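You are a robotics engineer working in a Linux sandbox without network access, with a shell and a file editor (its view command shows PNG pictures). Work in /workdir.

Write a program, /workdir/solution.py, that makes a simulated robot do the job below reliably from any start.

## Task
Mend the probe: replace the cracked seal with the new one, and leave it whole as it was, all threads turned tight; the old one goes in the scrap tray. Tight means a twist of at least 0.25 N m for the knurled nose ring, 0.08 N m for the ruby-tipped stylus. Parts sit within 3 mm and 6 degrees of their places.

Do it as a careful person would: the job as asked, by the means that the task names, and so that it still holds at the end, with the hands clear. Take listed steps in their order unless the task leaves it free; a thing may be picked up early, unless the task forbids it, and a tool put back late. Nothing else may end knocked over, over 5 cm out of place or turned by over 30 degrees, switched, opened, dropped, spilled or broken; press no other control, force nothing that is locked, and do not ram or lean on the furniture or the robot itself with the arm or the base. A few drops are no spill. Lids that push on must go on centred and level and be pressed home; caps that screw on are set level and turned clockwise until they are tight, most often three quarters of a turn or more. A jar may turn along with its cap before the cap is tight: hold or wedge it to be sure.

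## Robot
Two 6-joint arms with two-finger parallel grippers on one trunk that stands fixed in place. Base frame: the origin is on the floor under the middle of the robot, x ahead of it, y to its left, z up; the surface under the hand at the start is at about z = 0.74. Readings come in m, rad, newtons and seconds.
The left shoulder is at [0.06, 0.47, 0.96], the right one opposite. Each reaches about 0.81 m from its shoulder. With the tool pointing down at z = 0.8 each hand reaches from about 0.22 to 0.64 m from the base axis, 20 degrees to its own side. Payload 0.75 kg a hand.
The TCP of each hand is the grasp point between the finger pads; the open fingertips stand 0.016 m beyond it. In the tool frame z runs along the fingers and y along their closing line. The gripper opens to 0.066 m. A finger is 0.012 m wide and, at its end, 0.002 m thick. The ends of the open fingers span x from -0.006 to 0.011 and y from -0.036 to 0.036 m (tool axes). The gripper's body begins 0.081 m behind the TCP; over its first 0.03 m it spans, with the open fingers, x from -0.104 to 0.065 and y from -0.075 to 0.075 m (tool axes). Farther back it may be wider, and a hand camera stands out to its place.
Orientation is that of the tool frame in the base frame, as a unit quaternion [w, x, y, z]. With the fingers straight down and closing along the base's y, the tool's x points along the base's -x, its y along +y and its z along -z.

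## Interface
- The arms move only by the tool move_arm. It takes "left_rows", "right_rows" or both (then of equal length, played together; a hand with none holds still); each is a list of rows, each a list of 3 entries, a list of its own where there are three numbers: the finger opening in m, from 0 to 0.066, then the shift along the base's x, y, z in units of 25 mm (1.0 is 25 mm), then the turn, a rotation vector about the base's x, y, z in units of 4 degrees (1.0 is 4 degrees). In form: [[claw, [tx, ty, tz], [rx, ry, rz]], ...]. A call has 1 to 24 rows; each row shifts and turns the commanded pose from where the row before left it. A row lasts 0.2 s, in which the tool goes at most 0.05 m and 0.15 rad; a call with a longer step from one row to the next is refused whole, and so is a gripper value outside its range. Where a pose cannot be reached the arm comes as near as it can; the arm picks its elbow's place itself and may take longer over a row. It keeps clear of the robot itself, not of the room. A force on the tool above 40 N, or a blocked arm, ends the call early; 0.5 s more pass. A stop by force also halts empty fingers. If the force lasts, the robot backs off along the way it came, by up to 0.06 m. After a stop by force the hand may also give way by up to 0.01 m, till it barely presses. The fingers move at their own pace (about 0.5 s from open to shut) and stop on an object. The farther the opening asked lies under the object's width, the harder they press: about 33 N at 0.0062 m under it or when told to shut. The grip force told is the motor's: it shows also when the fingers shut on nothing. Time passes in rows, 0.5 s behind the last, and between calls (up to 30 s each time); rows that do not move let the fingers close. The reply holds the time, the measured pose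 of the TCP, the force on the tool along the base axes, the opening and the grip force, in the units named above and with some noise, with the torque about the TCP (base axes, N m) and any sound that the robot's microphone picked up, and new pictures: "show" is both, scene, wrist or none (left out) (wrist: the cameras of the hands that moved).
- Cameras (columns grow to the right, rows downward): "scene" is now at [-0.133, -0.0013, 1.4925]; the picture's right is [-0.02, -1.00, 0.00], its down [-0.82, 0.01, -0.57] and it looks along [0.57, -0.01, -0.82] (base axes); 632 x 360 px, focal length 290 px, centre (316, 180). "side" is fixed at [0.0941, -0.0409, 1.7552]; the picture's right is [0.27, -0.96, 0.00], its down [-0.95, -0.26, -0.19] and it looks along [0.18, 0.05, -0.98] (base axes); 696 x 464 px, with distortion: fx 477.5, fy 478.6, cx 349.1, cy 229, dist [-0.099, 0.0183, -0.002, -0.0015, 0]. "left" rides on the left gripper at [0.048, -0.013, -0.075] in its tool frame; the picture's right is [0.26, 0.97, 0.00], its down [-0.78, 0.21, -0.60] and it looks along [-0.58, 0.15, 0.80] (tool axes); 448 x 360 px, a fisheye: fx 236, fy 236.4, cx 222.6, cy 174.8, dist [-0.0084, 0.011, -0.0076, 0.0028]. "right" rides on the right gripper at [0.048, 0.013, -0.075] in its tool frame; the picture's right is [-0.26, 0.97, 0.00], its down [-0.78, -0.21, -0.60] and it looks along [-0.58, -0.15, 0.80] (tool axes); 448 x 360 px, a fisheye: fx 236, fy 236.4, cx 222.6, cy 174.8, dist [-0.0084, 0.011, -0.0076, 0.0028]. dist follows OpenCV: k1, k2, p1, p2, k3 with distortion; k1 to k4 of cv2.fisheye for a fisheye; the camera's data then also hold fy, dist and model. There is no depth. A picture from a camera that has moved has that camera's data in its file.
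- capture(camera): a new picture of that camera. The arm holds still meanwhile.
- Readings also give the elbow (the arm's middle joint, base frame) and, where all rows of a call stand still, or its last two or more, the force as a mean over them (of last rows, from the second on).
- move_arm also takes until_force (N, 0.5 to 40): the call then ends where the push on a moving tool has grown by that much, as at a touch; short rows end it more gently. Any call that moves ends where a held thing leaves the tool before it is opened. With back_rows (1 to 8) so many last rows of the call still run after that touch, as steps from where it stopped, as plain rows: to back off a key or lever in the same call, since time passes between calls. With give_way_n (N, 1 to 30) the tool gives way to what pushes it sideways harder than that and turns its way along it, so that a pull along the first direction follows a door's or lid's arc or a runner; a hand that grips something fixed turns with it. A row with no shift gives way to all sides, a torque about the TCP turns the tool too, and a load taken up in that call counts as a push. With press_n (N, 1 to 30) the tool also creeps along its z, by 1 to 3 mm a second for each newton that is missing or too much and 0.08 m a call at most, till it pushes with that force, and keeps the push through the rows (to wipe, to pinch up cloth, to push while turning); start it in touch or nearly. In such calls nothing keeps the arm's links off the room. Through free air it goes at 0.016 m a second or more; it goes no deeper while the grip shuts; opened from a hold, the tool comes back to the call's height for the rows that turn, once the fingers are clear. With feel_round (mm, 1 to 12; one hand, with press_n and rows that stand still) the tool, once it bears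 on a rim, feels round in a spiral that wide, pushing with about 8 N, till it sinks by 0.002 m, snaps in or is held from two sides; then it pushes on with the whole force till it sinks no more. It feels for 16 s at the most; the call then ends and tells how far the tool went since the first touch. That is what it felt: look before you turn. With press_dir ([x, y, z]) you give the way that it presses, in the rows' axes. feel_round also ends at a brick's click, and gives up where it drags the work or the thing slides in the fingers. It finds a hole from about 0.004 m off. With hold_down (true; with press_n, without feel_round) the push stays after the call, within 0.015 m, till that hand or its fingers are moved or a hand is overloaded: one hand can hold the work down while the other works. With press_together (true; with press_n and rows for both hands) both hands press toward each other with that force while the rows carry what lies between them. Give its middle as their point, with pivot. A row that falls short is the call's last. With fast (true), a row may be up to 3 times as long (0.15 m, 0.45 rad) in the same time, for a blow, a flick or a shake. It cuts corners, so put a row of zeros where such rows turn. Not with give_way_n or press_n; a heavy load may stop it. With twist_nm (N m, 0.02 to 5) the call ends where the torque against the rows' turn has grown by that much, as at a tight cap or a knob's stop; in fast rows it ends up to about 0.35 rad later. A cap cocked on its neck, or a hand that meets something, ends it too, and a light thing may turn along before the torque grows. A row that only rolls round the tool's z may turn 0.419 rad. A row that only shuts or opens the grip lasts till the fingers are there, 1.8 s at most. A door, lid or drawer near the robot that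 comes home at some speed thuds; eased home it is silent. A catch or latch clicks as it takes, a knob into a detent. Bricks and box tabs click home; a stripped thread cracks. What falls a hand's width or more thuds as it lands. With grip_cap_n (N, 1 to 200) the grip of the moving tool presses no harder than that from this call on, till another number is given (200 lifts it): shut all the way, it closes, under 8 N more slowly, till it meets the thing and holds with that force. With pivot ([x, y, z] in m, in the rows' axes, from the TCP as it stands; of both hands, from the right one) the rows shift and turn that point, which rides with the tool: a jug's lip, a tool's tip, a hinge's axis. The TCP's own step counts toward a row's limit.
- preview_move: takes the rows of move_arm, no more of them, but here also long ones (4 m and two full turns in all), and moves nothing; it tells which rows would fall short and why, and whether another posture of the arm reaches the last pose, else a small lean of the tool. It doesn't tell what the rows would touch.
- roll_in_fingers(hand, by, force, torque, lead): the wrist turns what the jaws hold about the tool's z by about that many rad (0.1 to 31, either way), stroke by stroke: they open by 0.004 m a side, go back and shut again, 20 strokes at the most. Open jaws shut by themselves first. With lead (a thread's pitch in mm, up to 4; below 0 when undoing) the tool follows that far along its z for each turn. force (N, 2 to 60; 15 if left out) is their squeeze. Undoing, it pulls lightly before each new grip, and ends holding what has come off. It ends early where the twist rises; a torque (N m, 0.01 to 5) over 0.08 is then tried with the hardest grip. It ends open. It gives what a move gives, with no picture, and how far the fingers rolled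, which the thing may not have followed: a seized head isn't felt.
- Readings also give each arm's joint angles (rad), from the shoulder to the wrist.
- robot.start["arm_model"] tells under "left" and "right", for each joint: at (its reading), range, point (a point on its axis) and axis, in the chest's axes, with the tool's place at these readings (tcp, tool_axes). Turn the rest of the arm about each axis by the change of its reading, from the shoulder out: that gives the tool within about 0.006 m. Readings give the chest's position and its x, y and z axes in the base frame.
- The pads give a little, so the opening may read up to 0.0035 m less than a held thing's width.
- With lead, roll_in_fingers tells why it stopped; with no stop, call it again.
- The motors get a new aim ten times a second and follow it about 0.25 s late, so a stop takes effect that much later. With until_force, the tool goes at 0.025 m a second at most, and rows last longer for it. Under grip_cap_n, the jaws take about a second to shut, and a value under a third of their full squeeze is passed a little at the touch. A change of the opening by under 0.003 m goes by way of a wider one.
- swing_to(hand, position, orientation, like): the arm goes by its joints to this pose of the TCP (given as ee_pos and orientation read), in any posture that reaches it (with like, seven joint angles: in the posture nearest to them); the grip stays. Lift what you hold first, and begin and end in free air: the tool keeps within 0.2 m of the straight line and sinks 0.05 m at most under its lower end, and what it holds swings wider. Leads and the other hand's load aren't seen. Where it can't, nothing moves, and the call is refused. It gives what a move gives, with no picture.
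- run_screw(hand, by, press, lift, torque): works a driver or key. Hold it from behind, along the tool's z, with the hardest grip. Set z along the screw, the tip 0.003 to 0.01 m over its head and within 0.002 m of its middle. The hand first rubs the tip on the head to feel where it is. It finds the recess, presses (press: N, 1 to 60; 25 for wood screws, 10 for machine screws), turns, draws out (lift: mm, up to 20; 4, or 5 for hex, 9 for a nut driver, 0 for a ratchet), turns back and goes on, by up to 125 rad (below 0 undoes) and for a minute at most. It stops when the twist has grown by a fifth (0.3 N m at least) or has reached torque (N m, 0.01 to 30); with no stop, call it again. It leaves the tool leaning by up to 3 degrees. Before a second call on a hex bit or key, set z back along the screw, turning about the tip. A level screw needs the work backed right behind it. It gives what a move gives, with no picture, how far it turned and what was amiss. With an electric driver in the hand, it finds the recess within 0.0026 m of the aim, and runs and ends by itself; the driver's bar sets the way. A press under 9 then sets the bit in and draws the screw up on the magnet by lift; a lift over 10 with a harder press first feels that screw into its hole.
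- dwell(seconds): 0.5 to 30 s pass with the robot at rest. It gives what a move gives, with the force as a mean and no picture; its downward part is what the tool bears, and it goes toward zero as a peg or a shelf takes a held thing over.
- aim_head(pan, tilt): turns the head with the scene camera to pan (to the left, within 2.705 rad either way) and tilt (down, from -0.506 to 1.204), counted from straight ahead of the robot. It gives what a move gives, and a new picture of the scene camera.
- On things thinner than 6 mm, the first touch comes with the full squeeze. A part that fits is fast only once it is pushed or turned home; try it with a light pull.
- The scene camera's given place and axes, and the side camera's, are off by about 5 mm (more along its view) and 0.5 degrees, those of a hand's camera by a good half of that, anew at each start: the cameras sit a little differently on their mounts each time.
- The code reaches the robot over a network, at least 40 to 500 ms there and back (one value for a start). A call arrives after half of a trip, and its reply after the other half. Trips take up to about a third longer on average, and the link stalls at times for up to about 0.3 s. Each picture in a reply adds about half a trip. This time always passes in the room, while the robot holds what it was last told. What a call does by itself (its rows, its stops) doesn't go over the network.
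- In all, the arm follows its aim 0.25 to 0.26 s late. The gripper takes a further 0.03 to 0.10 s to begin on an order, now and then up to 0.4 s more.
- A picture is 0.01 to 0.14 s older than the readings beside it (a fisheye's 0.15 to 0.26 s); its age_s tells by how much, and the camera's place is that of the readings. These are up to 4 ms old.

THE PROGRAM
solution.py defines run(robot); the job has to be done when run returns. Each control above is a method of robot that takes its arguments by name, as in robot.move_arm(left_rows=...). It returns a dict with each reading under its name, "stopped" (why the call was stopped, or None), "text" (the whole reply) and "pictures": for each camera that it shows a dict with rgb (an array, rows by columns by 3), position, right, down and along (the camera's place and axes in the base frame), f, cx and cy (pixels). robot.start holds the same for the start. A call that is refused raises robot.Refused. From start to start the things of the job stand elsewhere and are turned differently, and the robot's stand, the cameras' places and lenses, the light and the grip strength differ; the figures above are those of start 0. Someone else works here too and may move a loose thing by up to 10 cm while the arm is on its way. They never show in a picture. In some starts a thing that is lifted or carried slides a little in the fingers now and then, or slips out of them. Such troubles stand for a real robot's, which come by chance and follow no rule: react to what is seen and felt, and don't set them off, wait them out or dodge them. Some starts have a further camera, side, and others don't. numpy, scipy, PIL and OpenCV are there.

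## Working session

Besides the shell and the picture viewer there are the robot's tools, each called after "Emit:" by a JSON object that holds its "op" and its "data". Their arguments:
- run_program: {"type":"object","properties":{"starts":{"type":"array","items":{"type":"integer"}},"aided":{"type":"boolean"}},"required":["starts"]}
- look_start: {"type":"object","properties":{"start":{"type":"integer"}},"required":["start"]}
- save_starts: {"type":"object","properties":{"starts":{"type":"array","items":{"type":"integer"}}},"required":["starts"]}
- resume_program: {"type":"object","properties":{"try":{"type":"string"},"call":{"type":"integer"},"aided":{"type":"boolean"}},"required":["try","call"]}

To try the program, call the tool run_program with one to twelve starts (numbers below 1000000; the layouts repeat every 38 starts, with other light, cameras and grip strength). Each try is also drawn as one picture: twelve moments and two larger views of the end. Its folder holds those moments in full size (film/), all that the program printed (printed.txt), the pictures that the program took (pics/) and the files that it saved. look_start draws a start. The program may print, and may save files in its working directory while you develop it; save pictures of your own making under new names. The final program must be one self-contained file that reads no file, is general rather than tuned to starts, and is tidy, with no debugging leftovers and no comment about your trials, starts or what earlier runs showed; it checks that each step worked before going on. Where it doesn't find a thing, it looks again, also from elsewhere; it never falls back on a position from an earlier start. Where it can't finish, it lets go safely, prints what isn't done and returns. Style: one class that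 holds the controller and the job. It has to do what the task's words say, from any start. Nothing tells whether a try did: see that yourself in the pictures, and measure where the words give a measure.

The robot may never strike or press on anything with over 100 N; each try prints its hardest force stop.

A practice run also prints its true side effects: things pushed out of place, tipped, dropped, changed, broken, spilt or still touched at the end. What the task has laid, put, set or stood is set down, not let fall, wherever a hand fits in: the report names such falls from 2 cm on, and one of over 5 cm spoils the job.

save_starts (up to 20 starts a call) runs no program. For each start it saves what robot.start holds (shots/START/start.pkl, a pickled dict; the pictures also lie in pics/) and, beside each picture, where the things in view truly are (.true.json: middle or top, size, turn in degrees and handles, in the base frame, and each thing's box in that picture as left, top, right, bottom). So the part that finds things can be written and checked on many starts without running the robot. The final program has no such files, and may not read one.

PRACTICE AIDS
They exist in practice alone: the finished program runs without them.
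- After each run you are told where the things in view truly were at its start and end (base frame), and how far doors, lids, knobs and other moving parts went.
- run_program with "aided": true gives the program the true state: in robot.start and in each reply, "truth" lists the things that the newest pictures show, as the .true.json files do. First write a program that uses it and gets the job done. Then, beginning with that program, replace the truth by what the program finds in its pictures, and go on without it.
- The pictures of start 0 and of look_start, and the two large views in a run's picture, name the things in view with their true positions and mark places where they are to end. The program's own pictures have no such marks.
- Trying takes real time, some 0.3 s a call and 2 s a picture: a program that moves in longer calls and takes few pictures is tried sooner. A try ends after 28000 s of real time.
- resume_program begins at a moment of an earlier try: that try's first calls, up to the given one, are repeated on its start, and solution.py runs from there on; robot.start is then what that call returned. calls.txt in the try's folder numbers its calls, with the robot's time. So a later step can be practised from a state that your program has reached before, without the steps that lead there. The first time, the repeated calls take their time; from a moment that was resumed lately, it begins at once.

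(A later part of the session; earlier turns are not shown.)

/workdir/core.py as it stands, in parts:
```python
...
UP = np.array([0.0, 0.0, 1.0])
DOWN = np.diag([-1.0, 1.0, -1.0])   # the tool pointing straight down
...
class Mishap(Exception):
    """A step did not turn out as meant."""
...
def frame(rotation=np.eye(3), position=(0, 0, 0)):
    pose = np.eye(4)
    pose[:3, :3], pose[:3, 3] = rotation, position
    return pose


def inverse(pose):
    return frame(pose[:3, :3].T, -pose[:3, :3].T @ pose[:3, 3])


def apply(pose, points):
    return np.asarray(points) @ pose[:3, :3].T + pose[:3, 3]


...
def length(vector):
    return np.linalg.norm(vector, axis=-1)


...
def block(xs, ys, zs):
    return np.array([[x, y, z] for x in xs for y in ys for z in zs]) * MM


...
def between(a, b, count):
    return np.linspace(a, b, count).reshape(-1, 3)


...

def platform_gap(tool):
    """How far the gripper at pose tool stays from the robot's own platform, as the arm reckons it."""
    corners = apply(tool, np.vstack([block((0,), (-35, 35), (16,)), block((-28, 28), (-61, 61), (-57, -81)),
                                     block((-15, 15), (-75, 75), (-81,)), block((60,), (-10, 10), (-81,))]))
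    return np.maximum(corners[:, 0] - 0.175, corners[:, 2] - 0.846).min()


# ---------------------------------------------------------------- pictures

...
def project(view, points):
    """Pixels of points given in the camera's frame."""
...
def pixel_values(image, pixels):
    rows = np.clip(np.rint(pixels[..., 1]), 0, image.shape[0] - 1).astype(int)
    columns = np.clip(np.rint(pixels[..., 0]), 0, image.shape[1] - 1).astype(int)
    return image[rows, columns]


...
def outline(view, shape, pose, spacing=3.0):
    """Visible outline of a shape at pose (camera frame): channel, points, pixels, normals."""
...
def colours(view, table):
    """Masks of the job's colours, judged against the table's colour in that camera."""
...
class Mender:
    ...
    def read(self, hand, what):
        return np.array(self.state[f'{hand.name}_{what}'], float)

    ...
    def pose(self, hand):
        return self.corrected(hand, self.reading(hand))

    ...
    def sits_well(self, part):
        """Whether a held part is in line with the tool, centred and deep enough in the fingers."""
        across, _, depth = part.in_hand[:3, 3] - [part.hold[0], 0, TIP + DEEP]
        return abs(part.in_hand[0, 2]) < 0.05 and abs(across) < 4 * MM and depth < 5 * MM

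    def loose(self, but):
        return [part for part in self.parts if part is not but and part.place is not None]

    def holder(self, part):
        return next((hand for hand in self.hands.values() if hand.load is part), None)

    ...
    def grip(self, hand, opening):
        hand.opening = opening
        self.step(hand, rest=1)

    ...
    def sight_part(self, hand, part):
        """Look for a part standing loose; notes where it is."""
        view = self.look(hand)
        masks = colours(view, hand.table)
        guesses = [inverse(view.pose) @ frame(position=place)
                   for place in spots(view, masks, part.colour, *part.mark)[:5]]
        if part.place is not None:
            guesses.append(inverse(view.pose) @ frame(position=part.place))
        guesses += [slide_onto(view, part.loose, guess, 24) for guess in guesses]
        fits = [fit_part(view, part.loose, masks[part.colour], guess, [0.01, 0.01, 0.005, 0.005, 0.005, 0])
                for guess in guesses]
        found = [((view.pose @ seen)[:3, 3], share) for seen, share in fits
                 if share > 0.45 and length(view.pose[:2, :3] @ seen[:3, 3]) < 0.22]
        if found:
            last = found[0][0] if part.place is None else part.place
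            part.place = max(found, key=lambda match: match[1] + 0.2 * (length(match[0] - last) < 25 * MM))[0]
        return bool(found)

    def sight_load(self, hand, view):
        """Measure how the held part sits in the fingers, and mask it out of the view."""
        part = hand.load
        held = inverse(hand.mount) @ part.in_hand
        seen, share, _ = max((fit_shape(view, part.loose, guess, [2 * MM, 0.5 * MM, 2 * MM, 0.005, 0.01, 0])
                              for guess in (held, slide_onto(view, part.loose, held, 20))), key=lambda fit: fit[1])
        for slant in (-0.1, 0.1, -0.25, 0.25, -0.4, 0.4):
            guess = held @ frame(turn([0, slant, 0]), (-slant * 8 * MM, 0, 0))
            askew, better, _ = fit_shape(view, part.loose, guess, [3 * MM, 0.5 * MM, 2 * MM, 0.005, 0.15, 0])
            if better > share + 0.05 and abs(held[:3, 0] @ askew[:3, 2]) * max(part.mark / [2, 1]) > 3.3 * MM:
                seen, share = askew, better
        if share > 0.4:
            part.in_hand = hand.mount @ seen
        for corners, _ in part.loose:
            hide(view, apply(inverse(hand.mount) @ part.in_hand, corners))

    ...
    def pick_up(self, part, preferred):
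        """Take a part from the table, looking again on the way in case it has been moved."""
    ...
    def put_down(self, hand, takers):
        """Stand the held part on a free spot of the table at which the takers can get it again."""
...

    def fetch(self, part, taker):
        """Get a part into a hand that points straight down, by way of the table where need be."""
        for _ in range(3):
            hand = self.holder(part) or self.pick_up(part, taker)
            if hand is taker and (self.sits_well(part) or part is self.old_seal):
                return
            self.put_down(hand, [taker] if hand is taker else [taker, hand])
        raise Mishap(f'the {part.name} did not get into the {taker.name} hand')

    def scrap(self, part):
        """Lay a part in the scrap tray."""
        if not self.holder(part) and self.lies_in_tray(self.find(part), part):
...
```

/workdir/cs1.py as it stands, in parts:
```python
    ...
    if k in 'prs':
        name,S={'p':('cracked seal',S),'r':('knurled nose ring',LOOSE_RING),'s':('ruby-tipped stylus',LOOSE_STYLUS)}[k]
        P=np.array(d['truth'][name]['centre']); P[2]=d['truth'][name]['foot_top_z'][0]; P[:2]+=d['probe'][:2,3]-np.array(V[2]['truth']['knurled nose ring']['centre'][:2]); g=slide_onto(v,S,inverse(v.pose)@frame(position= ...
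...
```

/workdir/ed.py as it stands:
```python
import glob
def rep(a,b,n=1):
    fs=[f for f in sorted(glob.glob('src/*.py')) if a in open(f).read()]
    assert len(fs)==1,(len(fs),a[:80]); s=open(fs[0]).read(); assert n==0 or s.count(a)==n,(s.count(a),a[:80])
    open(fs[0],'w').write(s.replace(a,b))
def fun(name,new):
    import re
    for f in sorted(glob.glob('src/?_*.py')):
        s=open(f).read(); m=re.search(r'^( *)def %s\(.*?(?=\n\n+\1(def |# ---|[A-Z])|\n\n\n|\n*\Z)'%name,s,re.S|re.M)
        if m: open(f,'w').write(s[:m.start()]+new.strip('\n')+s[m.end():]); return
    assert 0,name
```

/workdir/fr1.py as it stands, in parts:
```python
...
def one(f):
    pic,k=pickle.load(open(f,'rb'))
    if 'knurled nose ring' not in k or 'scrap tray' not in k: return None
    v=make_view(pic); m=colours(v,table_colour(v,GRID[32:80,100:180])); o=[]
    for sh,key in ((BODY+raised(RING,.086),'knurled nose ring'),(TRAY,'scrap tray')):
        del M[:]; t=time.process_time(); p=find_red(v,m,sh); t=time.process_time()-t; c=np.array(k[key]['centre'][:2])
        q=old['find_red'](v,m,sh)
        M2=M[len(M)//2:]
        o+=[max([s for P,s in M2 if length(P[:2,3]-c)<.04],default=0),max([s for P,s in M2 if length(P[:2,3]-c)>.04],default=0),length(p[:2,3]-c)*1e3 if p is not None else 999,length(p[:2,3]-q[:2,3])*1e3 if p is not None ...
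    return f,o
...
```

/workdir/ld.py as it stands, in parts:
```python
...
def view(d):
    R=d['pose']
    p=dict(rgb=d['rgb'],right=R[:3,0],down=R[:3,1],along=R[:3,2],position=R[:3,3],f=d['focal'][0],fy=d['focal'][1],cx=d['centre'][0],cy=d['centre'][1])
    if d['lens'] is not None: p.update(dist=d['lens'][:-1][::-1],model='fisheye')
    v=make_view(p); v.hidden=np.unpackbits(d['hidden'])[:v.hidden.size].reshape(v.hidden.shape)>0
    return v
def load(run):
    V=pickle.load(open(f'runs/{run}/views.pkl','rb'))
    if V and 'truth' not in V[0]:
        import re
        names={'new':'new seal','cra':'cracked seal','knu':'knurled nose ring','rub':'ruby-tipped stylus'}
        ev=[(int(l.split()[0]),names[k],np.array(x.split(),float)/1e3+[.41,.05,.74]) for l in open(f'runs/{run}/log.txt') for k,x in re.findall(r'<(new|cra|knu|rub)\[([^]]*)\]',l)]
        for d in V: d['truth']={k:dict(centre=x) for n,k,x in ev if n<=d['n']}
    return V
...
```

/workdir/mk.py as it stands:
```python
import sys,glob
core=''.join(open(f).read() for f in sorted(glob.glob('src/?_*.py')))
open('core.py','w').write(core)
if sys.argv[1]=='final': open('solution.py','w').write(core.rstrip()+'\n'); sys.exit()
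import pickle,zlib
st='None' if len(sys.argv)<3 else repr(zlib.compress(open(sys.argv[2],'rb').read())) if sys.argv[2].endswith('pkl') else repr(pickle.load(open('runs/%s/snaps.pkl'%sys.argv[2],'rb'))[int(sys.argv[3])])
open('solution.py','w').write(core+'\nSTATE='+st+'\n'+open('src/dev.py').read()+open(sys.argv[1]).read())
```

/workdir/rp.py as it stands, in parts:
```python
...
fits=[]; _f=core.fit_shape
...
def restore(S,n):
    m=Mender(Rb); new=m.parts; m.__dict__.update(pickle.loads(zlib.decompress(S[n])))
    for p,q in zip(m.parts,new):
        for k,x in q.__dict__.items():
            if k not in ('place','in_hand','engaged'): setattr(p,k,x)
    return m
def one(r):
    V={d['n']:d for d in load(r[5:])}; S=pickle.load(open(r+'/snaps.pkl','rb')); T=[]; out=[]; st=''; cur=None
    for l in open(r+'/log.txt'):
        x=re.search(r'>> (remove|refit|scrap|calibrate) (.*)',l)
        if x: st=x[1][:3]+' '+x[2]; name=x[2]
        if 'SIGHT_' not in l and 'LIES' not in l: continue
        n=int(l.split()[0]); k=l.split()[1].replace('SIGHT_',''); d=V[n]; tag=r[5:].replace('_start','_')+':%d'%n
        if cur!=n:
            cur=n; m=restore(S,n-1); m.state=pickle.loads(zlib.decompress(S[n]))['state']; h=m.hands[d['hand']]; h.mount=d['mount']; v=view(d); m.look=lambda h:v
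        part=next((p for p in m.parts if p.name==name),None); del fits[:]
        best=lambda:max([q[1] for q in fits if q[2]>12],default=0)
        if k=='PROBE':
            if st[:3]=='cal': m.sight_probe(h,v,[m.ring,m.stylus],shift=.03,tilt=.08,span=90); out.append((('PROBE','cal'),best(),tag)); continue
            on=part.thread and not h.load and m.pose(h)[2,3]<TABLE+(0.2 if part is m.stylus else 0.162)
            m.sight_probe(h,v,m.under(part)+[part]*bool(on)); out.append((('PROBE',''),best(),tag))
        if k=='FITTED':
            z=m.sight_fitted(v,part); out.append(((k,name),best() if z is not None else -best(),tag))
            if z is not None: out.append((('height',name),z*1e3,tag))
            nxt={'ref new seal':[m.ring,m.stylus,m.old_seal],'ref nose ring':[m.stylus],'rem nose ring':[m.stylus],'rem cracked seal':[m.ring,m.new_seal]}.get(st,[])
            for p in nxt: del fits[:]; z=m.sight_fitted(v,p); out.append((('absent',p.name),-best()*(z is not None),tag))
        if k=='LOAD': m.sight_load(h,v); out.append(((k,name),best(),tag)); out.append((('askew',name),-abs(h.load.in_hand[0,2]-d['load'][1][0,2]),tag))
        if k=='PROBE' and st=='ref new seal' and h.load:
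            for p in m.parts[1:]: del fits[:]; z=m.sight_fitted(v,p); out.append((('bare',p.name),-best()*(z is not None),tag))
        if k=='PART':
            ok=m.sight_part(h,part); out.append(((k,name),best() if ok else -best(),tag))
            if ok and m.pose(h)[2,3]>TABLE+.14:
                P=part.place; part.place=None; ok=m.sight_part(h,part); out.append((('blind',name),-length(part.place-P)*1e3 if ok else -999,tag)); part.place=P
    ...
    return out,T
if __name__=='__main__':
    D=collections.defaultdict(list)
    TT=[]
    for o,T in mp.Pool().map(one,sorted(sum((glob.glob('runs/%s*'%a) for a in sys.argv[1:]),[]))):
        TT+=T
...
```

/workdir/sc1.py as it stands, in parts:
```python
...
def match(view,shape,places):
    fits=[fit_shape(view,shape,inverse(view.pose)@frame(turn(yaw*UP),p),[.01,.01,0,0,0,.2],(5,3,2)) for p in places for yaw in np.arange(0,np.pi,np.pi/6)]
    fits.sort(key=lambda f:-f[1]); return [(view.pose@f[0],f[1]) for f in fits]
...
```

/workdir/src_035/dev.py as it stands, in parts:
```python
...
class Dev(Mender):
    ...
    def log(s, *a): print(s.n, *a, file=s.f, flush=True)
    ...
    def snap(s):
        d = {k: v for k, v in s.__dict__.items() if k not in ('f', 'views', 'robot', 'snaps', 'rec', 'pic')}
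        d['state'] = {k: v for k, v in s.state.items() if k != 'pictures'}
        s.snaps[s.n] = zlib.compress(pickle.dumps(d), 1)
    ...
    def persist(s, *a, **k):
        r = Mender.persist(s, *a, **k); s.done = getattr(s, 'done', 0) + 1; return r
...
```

View /workdir/v/a.png

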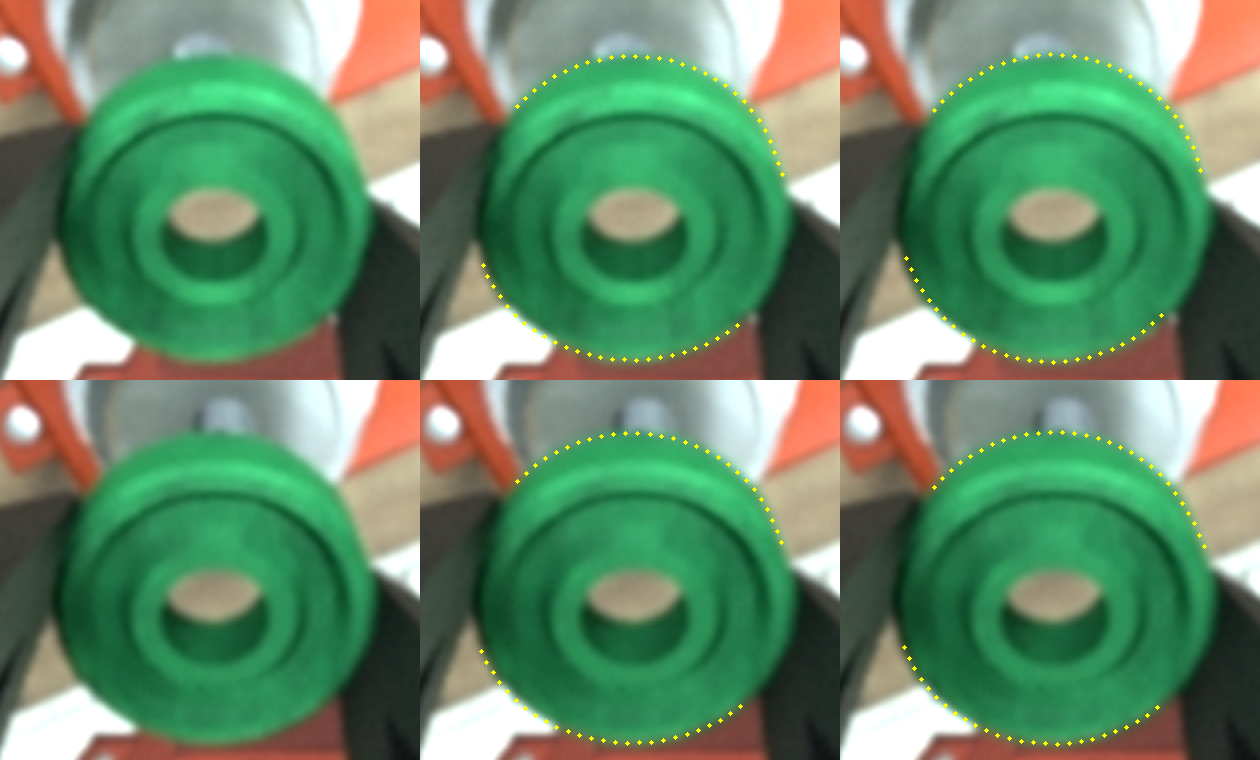

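```bash
cd /workdir; cat > sl3.py <<'E'
from rp import *
KEY={'stylus':'ruby-tipped stylus','nose ring':'knurled nose ring','cracked seal':'cracked seal','new seal':'new seal'}
def two(r):
    V={d['n']:d for d in load(r[5:])}; S=pickle.load(open(r+'/snaps.pkl','rb')); out=[]
    for l in open(r+'/log.txt'):
        x=re.match(r'(\d+) SIGHT_LOAD',l)
        if not x: continue
        n=int(x[1]); d=V[n]; m=restore(S,n-1); m.state=pickle.loads(zlib.decompress(S[n]))['state']; h=m.hands[d['hand']]; h.mount=d['mount']; v=view(d)
        p=h.load; A=p.in_hand; del fits[:]; m.sight_load(h,v); B=p.in_hand
        tilt=lambda T:np.degrees(np.arccos(np.clip((d['tool']@T)[2,2],-1,1)))
        out.append((p.name,r[5:].replace('_start','_')+':%d'%n,d['truth'][KEY[p.name]]['tilt'],tilt(A),tilt(B),(B-A)[:3,3]*1e3,B[:3,3]*1e3,max(q[1] for q in fits[:2]),max(q[1] for q in fits)))
    return out
if __name__=='__main__':
    O=sum(mp.Pool().map(two,sorted(sum((glob.glob('runs/%s*'%a) for a in sys.argv[1:]),[]))),[])
    print(len(O))
    for o in O:
        if abs(o[2]-o[3])>4 or abs(o[4]-o[3])>3 or abs(o[5][0])>2.5 or abs(o[5][2])>3.5: print(o[0][:3],o[1],'true %d prior %.0f new %.0f'%o[2:5],o[5],o[6],'%.2f %.2f'%o[7:])
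E
python3 sl3.py 027 031 032 033 034 036_start1142
```

```text
823
cra 027_2:172 true 0 prior 0 new 18 [-1.6  0.2  0.9] [ 0.9  0.  20.8] 0.81 0.96
sty 027_2:344 true 1 prior 9 new 1 [-2.5  0.1 -0.1] [ 1.2 -0.  20.1] 0.54 0.98
sty 027_2:349 true 10 prior 0 new 10 [-2.1  0.  -0.6] [ 1.6 -0.1 19.6] 0.53 0.85
nos 027_22:111 true 0 prior 0 new 0 [ 0.6  0.  -4. ] [ 1.4  0.  21.6] 0.78 0.80
cra 027_22:145 true 3 prior 4 new 22 [-2.8  0.3  5.6] [ 0.1  0.4 24.7] 0.72 0.80
sty 027_27:61 true 1 prior 0 new 0 [ 1.6  0.1 -3.7] [ 2.7  0.1 17.2] 0.96 0.96
nos 027_27:115 true 1 prior 1 new 1 [ 0.7 -0.2 -3.6] [ 0.6 -0.2 21.9] 0.73 0.73
nos 031_12:128 true 3 prior 3 new 3 [ 0.6 -0.4 -3.6] [-1.  -0.4 22.6] 0.81 0.81
nos 031_15:107 true 2 prior 2 new 2 [ 0.7  0.2 -3.9] [ 1.6  0.2 21.5] 0.76 0.77
cra 031_17:146 true 1 prior 1 new 21 [-2.  -0.3  1.4] [ 1.8 -0.4 20.4] 0.76 0.95
cra 031_17:149 true 1 prior 0 new 16 [-4.1  0.4  5.4] [ 1.1  0.6 25.2] 0.80 0.95
cra 031_17:151 true 0 prior 17 new 17 [-0.1  0.2  0.3] [ 1.1  0.7 25.5] 0.91 0.93
nos 031_22:109 true 0 prior 1 new 1 [ 0.4 -0.  -3.5] [-0.8 -0.  21.3] 0.86 0.86
nos 031_27:116 true 1 prior 2 new 2 [ 0.2 -0.2 -4.2] [ 1.7 -0.2 19.5] 0.74 0.74
new 031_27:215 true 1 prior 1 new 0 [-0.6 -0.2  3.8] [ 0.5 -0.2 23.3] 1.00 1.00
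sty 031_30:57 true 1 prior 0 new 0 [ 1.8  0.1 -4.1] [ 0.8  0.1 18.1] 0.85 0.88
cra 031_30:186 true 0 prior 27 new 1 [ 2.5 -0.5  0.6] [ 2.3 -0.1 20.5] 0.81 0.98
nos 031_32:120 true 2 prior 0 new 1 [ 0.7 -0.1 -3.7] [ 1.1 -0.1 20. ] 0.70 0.74
sty 031_9:58 true 0 prior 0 new 0 [ 0.2  0.1 -3.6] [ 0.8  0.1 17.5] 0.96 0.97
nos 031_9:107 true 1 prior 1 new 1 [ 1.4  0.1 -4.1] [ 0.3  0.1 20.8] 0.80 0.80
cra 031_9:176 true 1 prior 0 new 0 [5.7 1.2 0.5] [ 4.4 -0.1 18.8] 1.00 1.00
sty 032_115:59 true 1 prior 1 new 1 [ 0.3  0.2 -4.1] [ 0.9  0.2 16. ] 0.83 0.83
sty 032_119:61 true 0 prior 1 new 1 [ 0.1 -0.  -3.6] [ 0.8 -0.  16.4] 0.93 0.93
nos 032_119:127 true 1 prior 1 new 1 [-6.1  0.2 -1.9] [-5.9  0.2 24. ] 0.77 0.77
cra 032_119:157 true 0 prior 26 new 26 [-0.1  0.   0.8] [ 2.5 -0.2 22.8] 0.96 1.00
cra 032_119:203 true 1 prior 1 new 1 [6.  1.2 0.6] [ 3.  -0.1 21.9] 1.00 1.00
sty 032_124:56 true 1 prior 1 new 1 [ 0.8  0.2 -3.8] [ 1.9  0.2 15.2] 0.89 0.89
nos 032_125:110 true 1 prior 0 new 0 [ 0.7 -0.  -3.6] [ 2. -0. 20.] 0.86 0.86
cra 032_125:185 true 0 prior 0 new 0 [1.8 0.2 5.2] [-0.6 -0.9 25.2] 0.74 0.74
sty 032_128:60 true 1 prior 1 new 1 [ 1.  -0.  -3.8] [ 1.2 -0.  15. ] 0.93 0.93
nos 032_128:109 true 2 prior 2 new 2 [ 0.1  0.  -3.6] [ 0.8  0.  22.4] 0.75 0.75
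nos 032_133:105 true 1 prior 1 new 1 [ 0.7 -0.1 -3.6] [ 2.1 -0.1 21.2] 0.70 0.71
cra 032_133:168 true 10 prior 1 new 1 [ 0.2  0.1 -0.1] [ 1.7  0.  19.7] 0.98 0.98
cra 032_133:170 true 10 prior 0 new 1 [-0.2 -0.1  0.2] [ 1.6  0.  19.7] 0.98 1.00
cra 032_133:172 true 10 prior 1 new 1 [ 0.2 -0.1 -0.2] [ 1.7 -0.  19.6] 1.00 1.00
nos 033_134:111 true 2 prior 1 new 2 [-0.1  0.2 -3.8] [-0.7  0.2 22. ] 0.81 0.81
sty 033_137:55 true 1 prior 0 new 1 [ 0.9 -0.2 -4.3] [ 2.2 -0.2 17.5] 0.95 0.95
nos 033_138:107 true 0 prior 0 new 1 [ 1.2 -0.2 -3.5] [ 1.3 -0.2 21.5] 0.82 0.82
sty 033_139:62 true 1 prior 0 new 0 [-0.5  0.  -3.6] [ 1.4  0.  18.6] 0.88 0.92
nos 033_139:114 true 0 prior 1 new 1 [ 1.  -0.  -3.7] [ 2.8 -0.  19.7] 0.69 0.70
sty 033_143:57 true 1 prior 0 new 1 [ 0.8  0.1 -4. ] [ 1.9  0.1 17.1] 0.86 0.89
nos 033_145:117 true 1 prior 1 new 1 [-0.2 -0.2 -3.6] [ 1.7 -0.2 22.8] 0.72 0.81
sty 033_147:57 true 1 prior 1 new 1 [ 1.3  0.  -3.6] [ 2.1  0.  15.1] 0.98 0.98
nos 033_147:107 true 0 prior 1 new 1 [ 1.  -0.  -3.6] [ 1.6 -0.  22.3] 0.80 0.80
sty 033_148:60 true 0 prior 0 new 0 [ 0.6 -0.  -4.4] [ 1.  -0.  15.2] 0.92 0.97
nos 033_148:116 true 1 prior 0 new 0 [ 1.4  0.1 -4.1] [ 2.8  0.1 19.5] 0.81 0.83
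cra 033_148:184 true 1 prior 1 new 1 [-0.3 -0.  -6.4] [ 4.1 -0.  14.1] 1.00 1.00
sty 033_150:81 true 0 prior 0 new 0 [ 1.2  0.2 -3.8] [-0.4  0.2 16.5] 0.95 0.98
nos 033_150:134 true 1 prior 1 new 1 [ 0.1  0.1 -3.7] [ 0.4  0.1 21.6] 0.84 0.84
cra 033_150:207 true 0 prior 0 new 0 [ 2.  -0.1 -4.2] [ 3.4 -0.1 16.7] 1.00 1.00
sty 033_151:54 true 1 prior 0 new 0 [ 0.5  0.1 -3.6] [ 1.1  0.1 16. ] 0.87 0.93
nos 033_151:115 true 0 prior 0 new 0 [ 0.3 -0.  -3.8] [ 1.5 -0.  20.1] 0.76 0.77
cra 033_151:219 true 3 prior 1 new 21 [-1.7  0.  -7.7] [ 3.9  0.  14.7] 0.50 0.81
cra 033_151:222 true 4 prior 21 new 3 [ 2.3 -0.1 -2.4] [ 6.2 -0.  12.3] 0.89 0.98
sty 034_140:56 true 1 prior 0 new 0 [ 0.9  0.1 -3.6] [ 2.2  0.1 17.9] 0.88 0.88
cra 034_140:184 true 1 prior 0 new 13 [-1.1 -0.6  0.2] [ 2.  -0.8 20.4] 0.89 0.94
sty 034_153:66 true 1 prior 1 new 1 [ 0.1  0.4 -3.6] [-1.2  0.4 18.3] 0.79 0.82
nos 034_153:116 true 0 prior 1 new 1 [ 1.  -0.1 -3.6] [ 2.3 -0.1 22.3] 0.73 0.79
cra 034_153:213 true 1 prior 1 new 13 [-1.7 -0.2  1.7] [-0.3 -0.5 20.6] 0.84 0.92
cra 034_153:215 true 0 prior 12 new 12 [ 0.3  0.1 -0.7] [-0.  -0.4 19.9] 0.92 0.96
nos 034_156:107 true 0 prior 0 new 0 [ 0.9  0.1 -4.1] [ 2.3  0.1 19.1] 0.80 0.80
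cra 034_163:191 true 0 prior 0 new 0 [0.2 0.  4. ] [ 2.4 -0.1 23. ] 1.00 1.00
new 034_166:230 true 1 prior 1 new 1 [ 0.4 -0.2  6.1] [ 2.8 -0.2 24.1] 0.98 0.98
sty 034_170:60 true 1 prior 0 new 0 [ 0.9 -0.4 -3.7] [-0.5 -0.4 18.3] 0.92 0.92
nos 034_170:112 true 1 prior 2 new 2 [ 1.4 -0.1 -4.1] [ 1.1 -0.1 21.8] 0.73 0.77
sty 034_176:64 true 1 prior 1 new 0 [ 0.2 -0.1 -4.9] [ 3.  -0.1 14. ] 0.86 0.89
sty 034_181:57 true 1 prior 1 new 1 [ 0.9  0.1 -4. ] [ 1.6  0.1 16.2] 0.93 0.93
cra 034_181:183 true 0 prior 0 new 21 [-2.1  0.2  1.7] [ 0.7  0.1 20.8] 0.78 0.98
sty 036_1142:60 true 1 prior 1 new 1 [ 0.5 -0.1 -4.4] [ 1.  -0.1 16.3] 0.94 0.94
nos 036_1142:117 true 1 prior 1 new 1 [-0.2  0.2 -4.4] [-0.1  0.2 20.9] 0.93 0.94
```

```bash
cd /workdir; python3 - <<'E'
from ed import *
rep("length(view.pose[:2, :3] @ seen[:3, 3]) < 0.22]","length((hand.mount @ seen)[:2, 3]) < 0.18]")
rep("""        for slant in (-0.1, 0.1, -0.25, 0.25, -0.4, 0.4):
""","""        for slant in (-0.1, 0.1, -0.25, 0.25, -0.4, 0.4) if part.thread else ():
""")
rep('''        """Measure how the held part sits in the fingers, and mask it out of the view."""
''','''        """Measure how the held part sits in the fingers (a seal's outline tells no slant); masks it out of the view."""
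''')
fun('fetch','''
    def fetch(self, part, taker):
        """Get a part into a hand, by way of the table where need be; for the probe, in a fresh and straight grip."""
        for _ in range(4):
            held = self.holder(part)
            hand = held or self.pick_up(part, taker)
            if hand is taker and (part is self.old_seal or (self.sits_well(part) and not held)):
                return
            self.put_down(hand, [taker] if hand is taker else [taker, hand])
        raise Mishap(f'the {part.name} did not get into the {taker.name} hand')
''')
fun('platform_gap','''
def platform_gap(tool):
    """How far the gripper stays from the robot's own platform as it comes to pose tool along its axis."""
    corners = np.vstack([block((0,), (-35, 35), (16,)), block((-28, 28), (-61, 61), (-57, -81)),
                         block((-15, 15), (-75, 75), (-81,)), block((60,), (-10, 10), (-81,))])
    swept = apply(tool, between(corners, corners - 0.12 * UP, 13))
    return np.maximum(swept[:, 0] - 0.175, swept[:, 2] - 0.846).min()
''')
E
cat > tl2.py <<'E'
def experiment(m):
    part = getattr(m, PART)
    st = m.stance
    m.stance = lambda hand, p, foot, leans: st(hand, p, foot, [LEAN])
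    m.pick_up(part, m.worker)
    del m.stance
    part.in_hand = frame(DOWN, part.in_hand[:3, 3])
    if BLIND:
        global fit_shape
        f = fit_shape
        fit_shape = lambda v, s, p, fr, *a: f(v, s, p, fr, *a) if fr[4] != 0.15 else (p, 0, 0)
    print(m.persist(m.refit, part))
E
python3 - <<'E'
s=open('/workdir/src/dev.py').read()
s=s.replace("('f', 'views', 'robot', 'snaps', 'rec', 'pic')","('f', 'views', 'robot', 'snaps', 'rec', 'pic', 'stance')")
open('/workdir/src/dev.py','w').write(s)
E
grep -n ">> refit" runs/034_start156/log.txt; (echo "PART,LEAN,BLIND='new_seal',0.18,0"; cat tl2.py) > j2.py; python3 mk.py j2.py 034_start156 $(grep -m1 ">> refit new" runs/034_start156/log.txt | cut -d' ' -f1); python3 rp2.py 033 034 | tail -1
```

```text
215:183 >> refit new seal
264:225 >> refit nose ring
351:302 >> refit stylus
false [(0.11, 'nos'), (0.15, 'nos'), (0.15, 'nos'), (0.16, 'nos')]
```

```bash
cd /workdir; python3 - <<'E'
s=open('tl2.py').read()
s=s.replace("    print(m.persist","    def once(*a): del m.fetch\n    m.fetch = once\n    print(m.persist")
open('tl2.py','w').write(s)
s=open('/workdir/src/dev.py').read()
s=s.replace("'pic', 'stance')","'pic', 'stance', 'fetch')")
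open('/workdir/src/dev.py','w').write(s)
E
(echo "PART,LEAN,BLIND='new_seal',0.18,0"; cat tl2.py) > j2.py; python3 mk.py j2.py 034_start156 183
```

```text
(no output)
```

Emit:
{"op": "resume_program", "data": {"try": "034_start156", "call": 183, "aided": true}}

```text
start 156: the program ran to its end; ended at 324 s after 38 calls; force stops 0; side effects: none; picture: runs/037_start156/film.png
truly, at the start (base frame, m): new seal middle [0.438, 0.152, 0.745], turned -160.0 degrees; knurled nose ring middle [0.41, 0.05, 0.837], turned -90.0 degrees; ruby-tipped stylus middle [0.41, 0.05, 0.876], turned -90.0 degrees; scrap top [0.363, -0.25, 0.744], turned -77.0 degrees; scrap tray middle [0.363, -0.25, 0.754], turned -77.0 degrees; leaflet middle [0.693, -0.023, 0.873], turned -93.0 degrees
truly, at the end (base frame, m): new seal middle [0.41, 0.05, 0.839], turned -139.0 degrees; knurled nose ring middle [0.286, 0.082, 0.752], turned -98.0 degrees; ruby-tipped stylus middle [0.3, -0.008, 0.765], turned -167.0 degrees; cracked seal middle [0.363, -0.248, 0.749], turned -113.0 degrees; scrap top [0.362, -0.251, 0.744], turned -77.0 degrees; leaflet middle [0.693, -0.023, 0.873], turned -93.0 degrees; scrap tray middle [0.362, -0.251, 0.754], turned -77.0 degrees; bearing block middle [0.28, -0.78, 0.753], turned -82.0 degrees
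True
```

```bash
cd /workdir; ./l $(ls runs | tail -1) 196 290 150
```

```text
196 l p[25.7 101.4 19.] [3.3 -9.6] q-0.60 52.0 F[-8 6 3] T-0.1 
197 l p[25.8 100.4 18.8] [3.4 -9.9] q-0.60 52.0 F[-7 6 2] T-0.04 
198 PART new seal [26.4 100.1 -0.6] 1.00/77 0.99/77 1.00/78 .. 1.00/78
199 l p[25.9 99.2 19.7] [3.4 -9.6] q-0.59 30.8 F[-8 6 4] T-0.07 <new[28 101 5] y-160 t0>
200 l p[18.9 124.4 166.5] [3. -9.4] q-0.59 30.8 F[0 0 -6] T0.02 <new[20 126 152] y-160 t1>
200 >> refit new seal
200 >> set_on new seal
201 l p[-2.2 0.1 167.3] [-0.5 -0.4] q0.02 30.8 F[-10 12 -3] T-0.09 <new[-4 3 152] y-141 t10>
202 truth <new[-3 2 153] y-141 t10>
202 LOAD None [2.3 0.4 22.6] [-0.3 0.] 0.89/54 0.80/54 .. 0.89/54
202 PROBE bias [7.5 -11.1 2.4] [-1.2 -1.8 -1.7] 0.99/155 0.99/155 .. 0.99/155
203 l p[1.6 -1.9 163.1] [-0.3 -0.1] q0.03 30.8 F[-10 13 -1] T-0.12 <new[0 1 147] y-141 t10>
204 l p[2.3 -2.2 156.7] [0.1 -0.5] q0.04 30.8 F[4 -4 3] T-0.08 <new[1 0 140] y-141 t10>
205 truth <new[0 0 140] y-141 t10>
205 LOAD None [2.1 0.6 23.3] [-0.5 0.] 0.83/54 0.80/54 .. 0.83/54
205 PROBE bias [7.6 -10.9 1.8] [-1.2 -1.8 -1.7] 0.99/165 0.99/165 .. 0.99/165
206 l p[2. -0.2 150.3] [-0.1 0.3] q0.04 30.8 F[-4 5 0] T-0.11 <new[0 2 135] y-141 t11>
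207 l p[0.5 -1.3 145.5] [-0. 0.2] q0.04 30.8 F[1 -1 4] T-0.09 <new[-1 1 130] y-141 t10>
208 l p[1.3 -2.6 142.8] [0. -0.2] q0.04 30.8 F[2 -2 4] T0.08 <new[0 0 127] y-141 t10>
209 l p[0.9 -2.5 140.9] [0.1 -0.1] q0.04 30.8 F[0 -2 4] T0.08 <new[-1 0 125] y-141 t10>
210 l p[1.4 -2.8 137.2] [0.1 -0.1] q0.04 30.8 F[2 -1 4] T0.11 <new[0 -1 122] y-141 t10>
211 l p[1.4 -3.3 133.3] [0. -0.2] q0.04 30.8 F[3 -2 3] T0.11 <new[0 -1 118] y-141 t10>
212 l p[1.9 -2.4 128.4] [0.1 -0.3] q0.04 30.8 F[4 -5 3] T0.11 <new[0 0 113] y-141 t10>
213 l p[1.7 -2.3 127.] [0.2 -0.4] q0.03 30.8 F[2 -2 4] T-0.04 <new[0 0 111] y-141 t10>
214 l p[1.8 -2.3 124.5] [0.2 -0.2] q0.03 30.8 F[-6 7 2] T-0.05 <new[0 0 109] y-141 t10>
215 l p[1.9 -2.2 122.9] [0.3 -0.3] q0.03 30.8 F[7 -8 9] T-0.06 <new[0 0 107] y-141 t10>
216 l {press_n: 5, feel_round: 4} p[0.9 -1.4 114.5] [1.9 -0.9] q0.09 30.8 F[5 -1 8] T0.08 went: [-0.0011, 0.0007, -0.0082] <new[0 0 99] y-139 t0>
217 swin l p[1.1 -1.5 114.7] [1. -0.8] q0.08 30.8 F[-5 6 0] T-0.01 <new[0 0 99] y-139 t1>
218 l p[1. -1.5 114.6] [1. -0.8] q0.08 51.7 F[-2 2 0] T-0.03 <new[0 0 99] y-139 t0>
219 l p[-1.9 0.5 160.9] [-0.5 0.9] q0.07 51.7 F[-1 -1 -4] T0.1 
220 l p[2.1 -2.3 171.7] [0.9 -1.] q0.08 51.7 F[11 -14 1] T-0.11 
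221 PROBE bias [7.6 -10.8 2.2] [-1.2 -1.8 -1.9] 0.99/177 0.99/177 .. 0.99/177
221 FITTED -0.0 0.94/52 .. 0.94/52
```

```bash
cd /workdir; (echo "PART,LEAN,BLIND='ring',0.17,0"; cat tl2.py) > j2.py; python3 mk.py j2.py 034_start156 225
```

```text
(no output)
```

Emit:
{"op": "resume_program", "data": {"try": "034_start156", "call": 225, "aided": true}}

```text
start 156: the program ran to its end; ended at 452 s after 114 calls; force stops 0; side effects: none; picture: runs/038_start156/film.png
truly, at the start (base frame, m): new seal middle [0.438, 0.152, 0.745], turned -160.0 degrees; knurled nose ring middle [0.41, 0.05, 0.837], turned -90.0 degrees; ruby-tipped stylus middle [0.41, 0.05, 0.876], turned -90.0 degrees; scrap top [0.363, -0.25, 0.744], turned -77.0 degrees; scrap tray middle [0.363, -0.25, 0.754], turned -77.0 degrees; leaflet middle [0.693, -0.023, 0.873], turned -93.0 degrees
truly, at the end (base frame, m): new seal middle [0.41, 0.05, 0.839], turned 81.0 degrees; knurled nose ring middle [0.41, 0.05, 0.837], turned 43.0 degrees; ruby-tipped stylus middle [0.3, -0.008, 0.765], turned -167.0 degrees; cracked seal middle [0.363, -0.248, 0.749], turned -113.0 degrees; scrap top [0.362, -0.251, 0.744], turned -77.0 degrees; leaflet middle [0.693, -0.023, 0.873], turned -93.0 degrees; scrap tray middle [0.362, -0.251, 0.754], turned -77.0 degrees; bearing block middle [0.28, -0.78, 0.753], turned -82.0 degrees
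242 Mishap: the nose ring sits askew in the fingers.
267 Mishap: the nose ring is not where it was.
True
```

```bash
cd /workdir; R=$(ls runs | tail -1); ./l $R 225 400 150 | grep -E "LOAD|MISHAP|>>|press|COMES|FITTED"; python3 chk.py ${R:0:3}; (echo "PART,LEAN,BLIND='ring',-0.17,0"; cat tl2.py) > j2.py; python3 mk.py j2.py 034_start156 225
```

```text
225 >> pick_up nose ring left
225 >> find nose ring
239 >> refit nose ring
239 >> set_on nose ring
242 LOAD None [2.3 0. 19.6] [-9.4 0.1] 0.54/93 0.58/93 0.80/91 .. 0.80/91
242 MISHAP the nose ring sits askew in the fingers
242 >> recover
242 >> refit nose ring
243 LOAD None [2.2 0. 19.6] [-9.4 0.1] 0.79/90 0.78/92 0.79/92 .. 0.81/90
247 >> release left
250 LOAD None [2.2 0. 19.7] [-9.5 0.2] 0.80/90 0.80/90 0.82/90 .. 0.86/90
259 >> pick_up nose ring left
259 >> find nose ring
267 MISHAP the nose ring is not where it was
267 >> recover
268 >> refit nose ring
268 >> pick_up nose ring left
268 >> find nose ring
281 >> set_on nose ring
284 LOAD None [0.5 0. 18.3] [0.2 0.1] 0.76/92 0.74/92 0.73/93 .. 0.76/92
287 LOAD None [0.4 0. 18.4] [0.4 0.1] 0.72/92 0.72/92 0.74/92 .. 0.75/93
297 l {press_n: 3} p[-0.6 0.5 108.2] [-0.1 -0.] q0.05 48.3 F[-5 6 3] T0.15 <knu[0 0 100] y-90 t0>
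299 COMES_OFF False .. 
299 >> tighten nose ring
339 FITTED 0.8 0.92/75 .. 0.92/75
038_start156 | ring b0.11 n16 26@54 46@48 68@43 | F25 fr0 pick3
```

Emit:
{"op": "resume_program", "data": {"try": "034_start156", "call": 225, "aided": true}}

```text
start 156: the program ran to its end; ended at 318 s after 6 calls; force stops 0; side effects: none; picture: runs/039_start156/film.png
truly, at the start (base frame, m): new seal middle [0.438, 0.152, 0.745], turned -160.0 degrees; knurled nose ring middle [0.41, 0.05, 0.837], turned -90.0 degrees; ruby-tipped stylus middle [0.41, 0.05, 0.876], turned -90.0 degrees; scrap top [0.363, -0.25, 0.744], turned -77.0 degrees; scrap tray middle [0.363, -0.25, 0.754], turned -77.0 degrees; leaflet middle [0.693, -0.023, 0.873], turned -93.0 degrees
truly, at the end (base frame, m): new seal middle [0.41, 0.05, 0.839], turned 81.0 degrees; knurled nose ring middle [0.286, 0.082, 0.752], turned -98.0 degrees; ruby-tipped stylus middle [0.3, -0.008, 0.765], turned -167.0 degrees; cracked seal middle [0.363, -0.248, 0.749], turned -113.0 degrees; scrap top [0.362, -0.251, 0.744], turned -77.0 degrees; scrap tray middle [0.362, -0.251, 0.754], turned -77.0 degrees; leaflet middle [0.693, -0.023, 0.873], turned -93.0 degrees; bearing block middle [0.28, -0.78, 0.753], turned -82.0 degrees
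231 Traceback (most recent call last):
  File "solution.py", line 1281, in run
    try: experiment(m)
         ~~~~~~~~~~^^^
  File "solution.py", line 1289, in experiment
    m.pick_up(part, m.worker)
    ~~~~~~~~~^^^^^^^^^^^^^^^^
  File "solution.py", line 1274, in f
    return getattr(Mender, name)(s, *a, **k)
           ~~~~~~~~~~~~~~~~~~~~~^^^^^^^^^^^^
  File "solution.py", line 894, in pick_up
    raise Mishap(f'the {part.name} is not where it was')
<run_path>.Mishap: the nose ring is not where it was
```

```bash
cd /workdir; R=$(ls runs | tail -1); ./l $R 225 400 150 | grep -E "LOAD|MISHAP|>>|press|COMES|FITTED"; python3 chk.py ${R:0:3}
```

```text
225 >> pick_up nose ring left
225 >> find nose ring
231 MISHAP the nose ring is not where it was
039_start156 | F13 fr0 pick1
```

```bash
cd /workdir; ./l 039_start156 229 232 150; sed -i 's/    m.pick_up(part, m.worker)/    m.persist(m.pick_up, part, m.worker)/' tl2.py; (echo "PART,LEAN,BLIND='ring',-0.17,0"; cat tl2.py) > j2.py; python3 mk.py j2.py 034_start156 225
```

```text
229 PART nose ring [-123. 32.2 -0.3] 1.00/50 0.17/12 1.00/50 .. 1.00/50
230 l p[-109.2 7.8 167.2] [-5. 8.6] q0.04 66.0 F[-7 9 -1] T0.11 
231 PART False nose ring [-123. 32.2 -0.3] 1.00/50 0.18/11 1.00/50 .. 1.00/50
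231 MISHAP the nose ring is not where it was
231 Traceback (most recent call last):
```

Emit:
{"op": "resume_program", "data": {"try": "034_start156", "call": 225, "aided": true}}

```text
start 156: the program ran to its end; ended at 343 s after 29 calls; force stops 0; side effects: none; picture: runs/040_start156/film.png
truly, at the start (base frame, m): new seal middle [0.438, 0.152, 0.745], turned -160.0 degrees; knurled nose ring middle [0.41, 0.05, 0.837], turned -90.0 degrees; ruby-tipped stylus middle [0.41, 0.05, 0.876], turned -90.0 degrees; scrap top [0.363, -0.25, 0.744], turned -77.0 degrees; scrap tray middle [0.363, -0.25, 0.754], turned -77.0 degrees; leaflet middle [0.693, -0.023, 0.873], turned -93.0 degrees
truly, at the end (base frame, m): new seal middle [0.41, 0.05, 0.839], turned 81.0 degrees; knurled nose ring middle [0.286, 0.082, 0.752], turned -98.0 degrees; ruby-tipped stylus middle [0.3, -0.008, 0.765], turned -167.0 degrees; cracked seal middle [0.363, -0.248, 0.749], turned -113.0 degrees; scrap top [0.362, -0.251, 0.744], turned -77.0 degrees; leaflet middle [0.693, -0.023, 0.873], turned -93.0 degrees; scrap tray middle [0.362, -0.251, 0.754], turned -77.0 degrees; bearing block middle [0.28, -0.78, 0.753], turned -82.0 degrees
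231 Mishap: the nose ring is not where it was.
236 Mishap: the nose ring is not where it was.
241 Mishap: the nose ring is not where it was.
246 Mishap: the nose ring is not where it was.
251 Mishap: the nose ring is not where it was.
tion.py", line 1103, in refit
    self.set_on(part, roll)
    ~~~~~~~~~~~^^^^^^^^^^^^
  File "solution.py", line 1274, in f
    return getattr(Mender, name)(s, *a, **k)
           ~~~~~~~~~~~~~~~~~~~~~^^^^^^^^^^^^
  File "solution.py", line 1049, in set_on
    self.sight_load(hand, view)
    ~~~~~~~~~~~~~~~^^^^^^^^^^^^
  File "solution.py", line 1258, in f
    r = getattr(Mender, name)(s, *a, **k)
  File "solution.py", line 797, in sight_load
    held = inverse(hand.mount) @ part.in_hand
                                 ^^^^^^^^^^^^
AttributeError: 'NoneType' object has no attribute 'in_hand'
```

```bash
cd /workdir; R=$(ls runs | tail -1); ./l $R 225 400 150 | grep -E "LOAD|MISHAP|>>|press|COMES|FITTED"; python3 chk.py ${R:0:3}
```

```text
225 >> pick_up nose ring left
225 >> find nose ring
231 MISHAP the nose ring is not where it was
231 >> recover
231 >> pick_up nose ring left
231 >> find nose ring
236 MISHAP the nose ring is not where it was
236 >> recover
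236 >> pick_up nose ring left
236 >> find nose ring
241 MISHAP the nose ring is not where it was
241 >> recover
241 >> pick_up nose ring left
241 >> find nose ring
246 MISHAP the nose ring is not where it was
246 >> recover
246 >> pick_up nose ring left
246 >> find nose ring
251 MISHAP the nose ring is not where it was
251 >> refit nose ring
251 >> set_on nose ring
040_start156 | F17 fr0 pick5
```

```bash
cd /workdir; ./l 038_start156 265 268 150; cat > cm.py <<'E'
from rp import *
np.set_printoptions(precision=2,suppress=True,linewidth=200)
ims=[]
for a in sys.argv[1:]:
    r,n=a.split(':'); n=int(n); V={d['n']:d for d in load(r)}; S=pickle.load(open('runs/'+r+'/snaps.pkl','rb'))
    d=V[n]; m=restore(S,n-1); h=m.hands[d['hand']]; v=view(d); M=colours(v,h.table); p=m.ring
    pose,sh,_=fit_shape(v,p.loose,inverse(v.pose)@frame(position=p.place),[.01,.01,.005,.005,.005,0])
    c=project(v,apply(pose,p.loose[-1][0].mean(0)))
    ins=np.vstack([0.7*px+0.3*c for _,_,px,_ in outline(v,p.loose,pose)])
    t=np.log((pixel_values(v.rgb,ins)+4)/(h.table+4))
    print(a,sh,h.table,'mask',pixel_values(M['black'],ins).mean().round(2),'warm',np.percentile(t[:,0]-t[:,1],[10,50,90]),'light',np.percentile(t[:,1],[10,50,90]),'cool',np.percentile(t[:,2]-t[:,1],[10,50,90]))
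    c=c[0].astype(int); im=d['rgb'].copy(); o=im.copy(); o[M['black']]=(255,255,0)
    ims.append(np.vstack([cv2.resize(i[c[1]-50:c[1]+50,c[0]-60:c[0]+60],None,fx=3,fy=3) for i in (im,o)]))
cv2.imwrite('v/a.png',np.hstack(ims)[...,::-1])
E
python3 cm.py 039_start156:229 039_start156:231
```

```text
265 PART nose ring [-122.5 30.4 -2.] 1.00/51 0.17/12 1.00/51 .. 1.00/51
266 l p[-121.5 29.8 62.9] [0.2 -0.4] q0.06 66.0 F[0 -1 4] T-0.02 <knu[-125 29 12] y-99 t0>
267 truth <knu[-162 -25 12] y-97 t0>
267 PART False nose ring [-122.5 30.4 -2.] 0.00/23 0.30/27 0.00/89 .. 0.78/9
267 MISHAP the nose ring is not where it was
267 >> recover
268 l p[-116.8 27.4 168.] [-0.1 -0.3] q0.04 66.0 F[0 0 -5] T0.08 
268 >> refit nose ring
268 >> pick_up nose ring left
268 >> find nose ring
039_start156:229 1.0 [170.73 137.35  95.61] mask 1.0 warm [-0.19 -0.17 -0.13] light [-1.58 -0.88 -0.67] cool [0.26 0.3  0.32]
039_start156:231 1.0 [170.73 137.35  95.61] mask 0.02 warm [-0.18 -0.17 -0.17] light [-0.53 -0.35 -0.18] cool [0.32 0.33 0.34]
```

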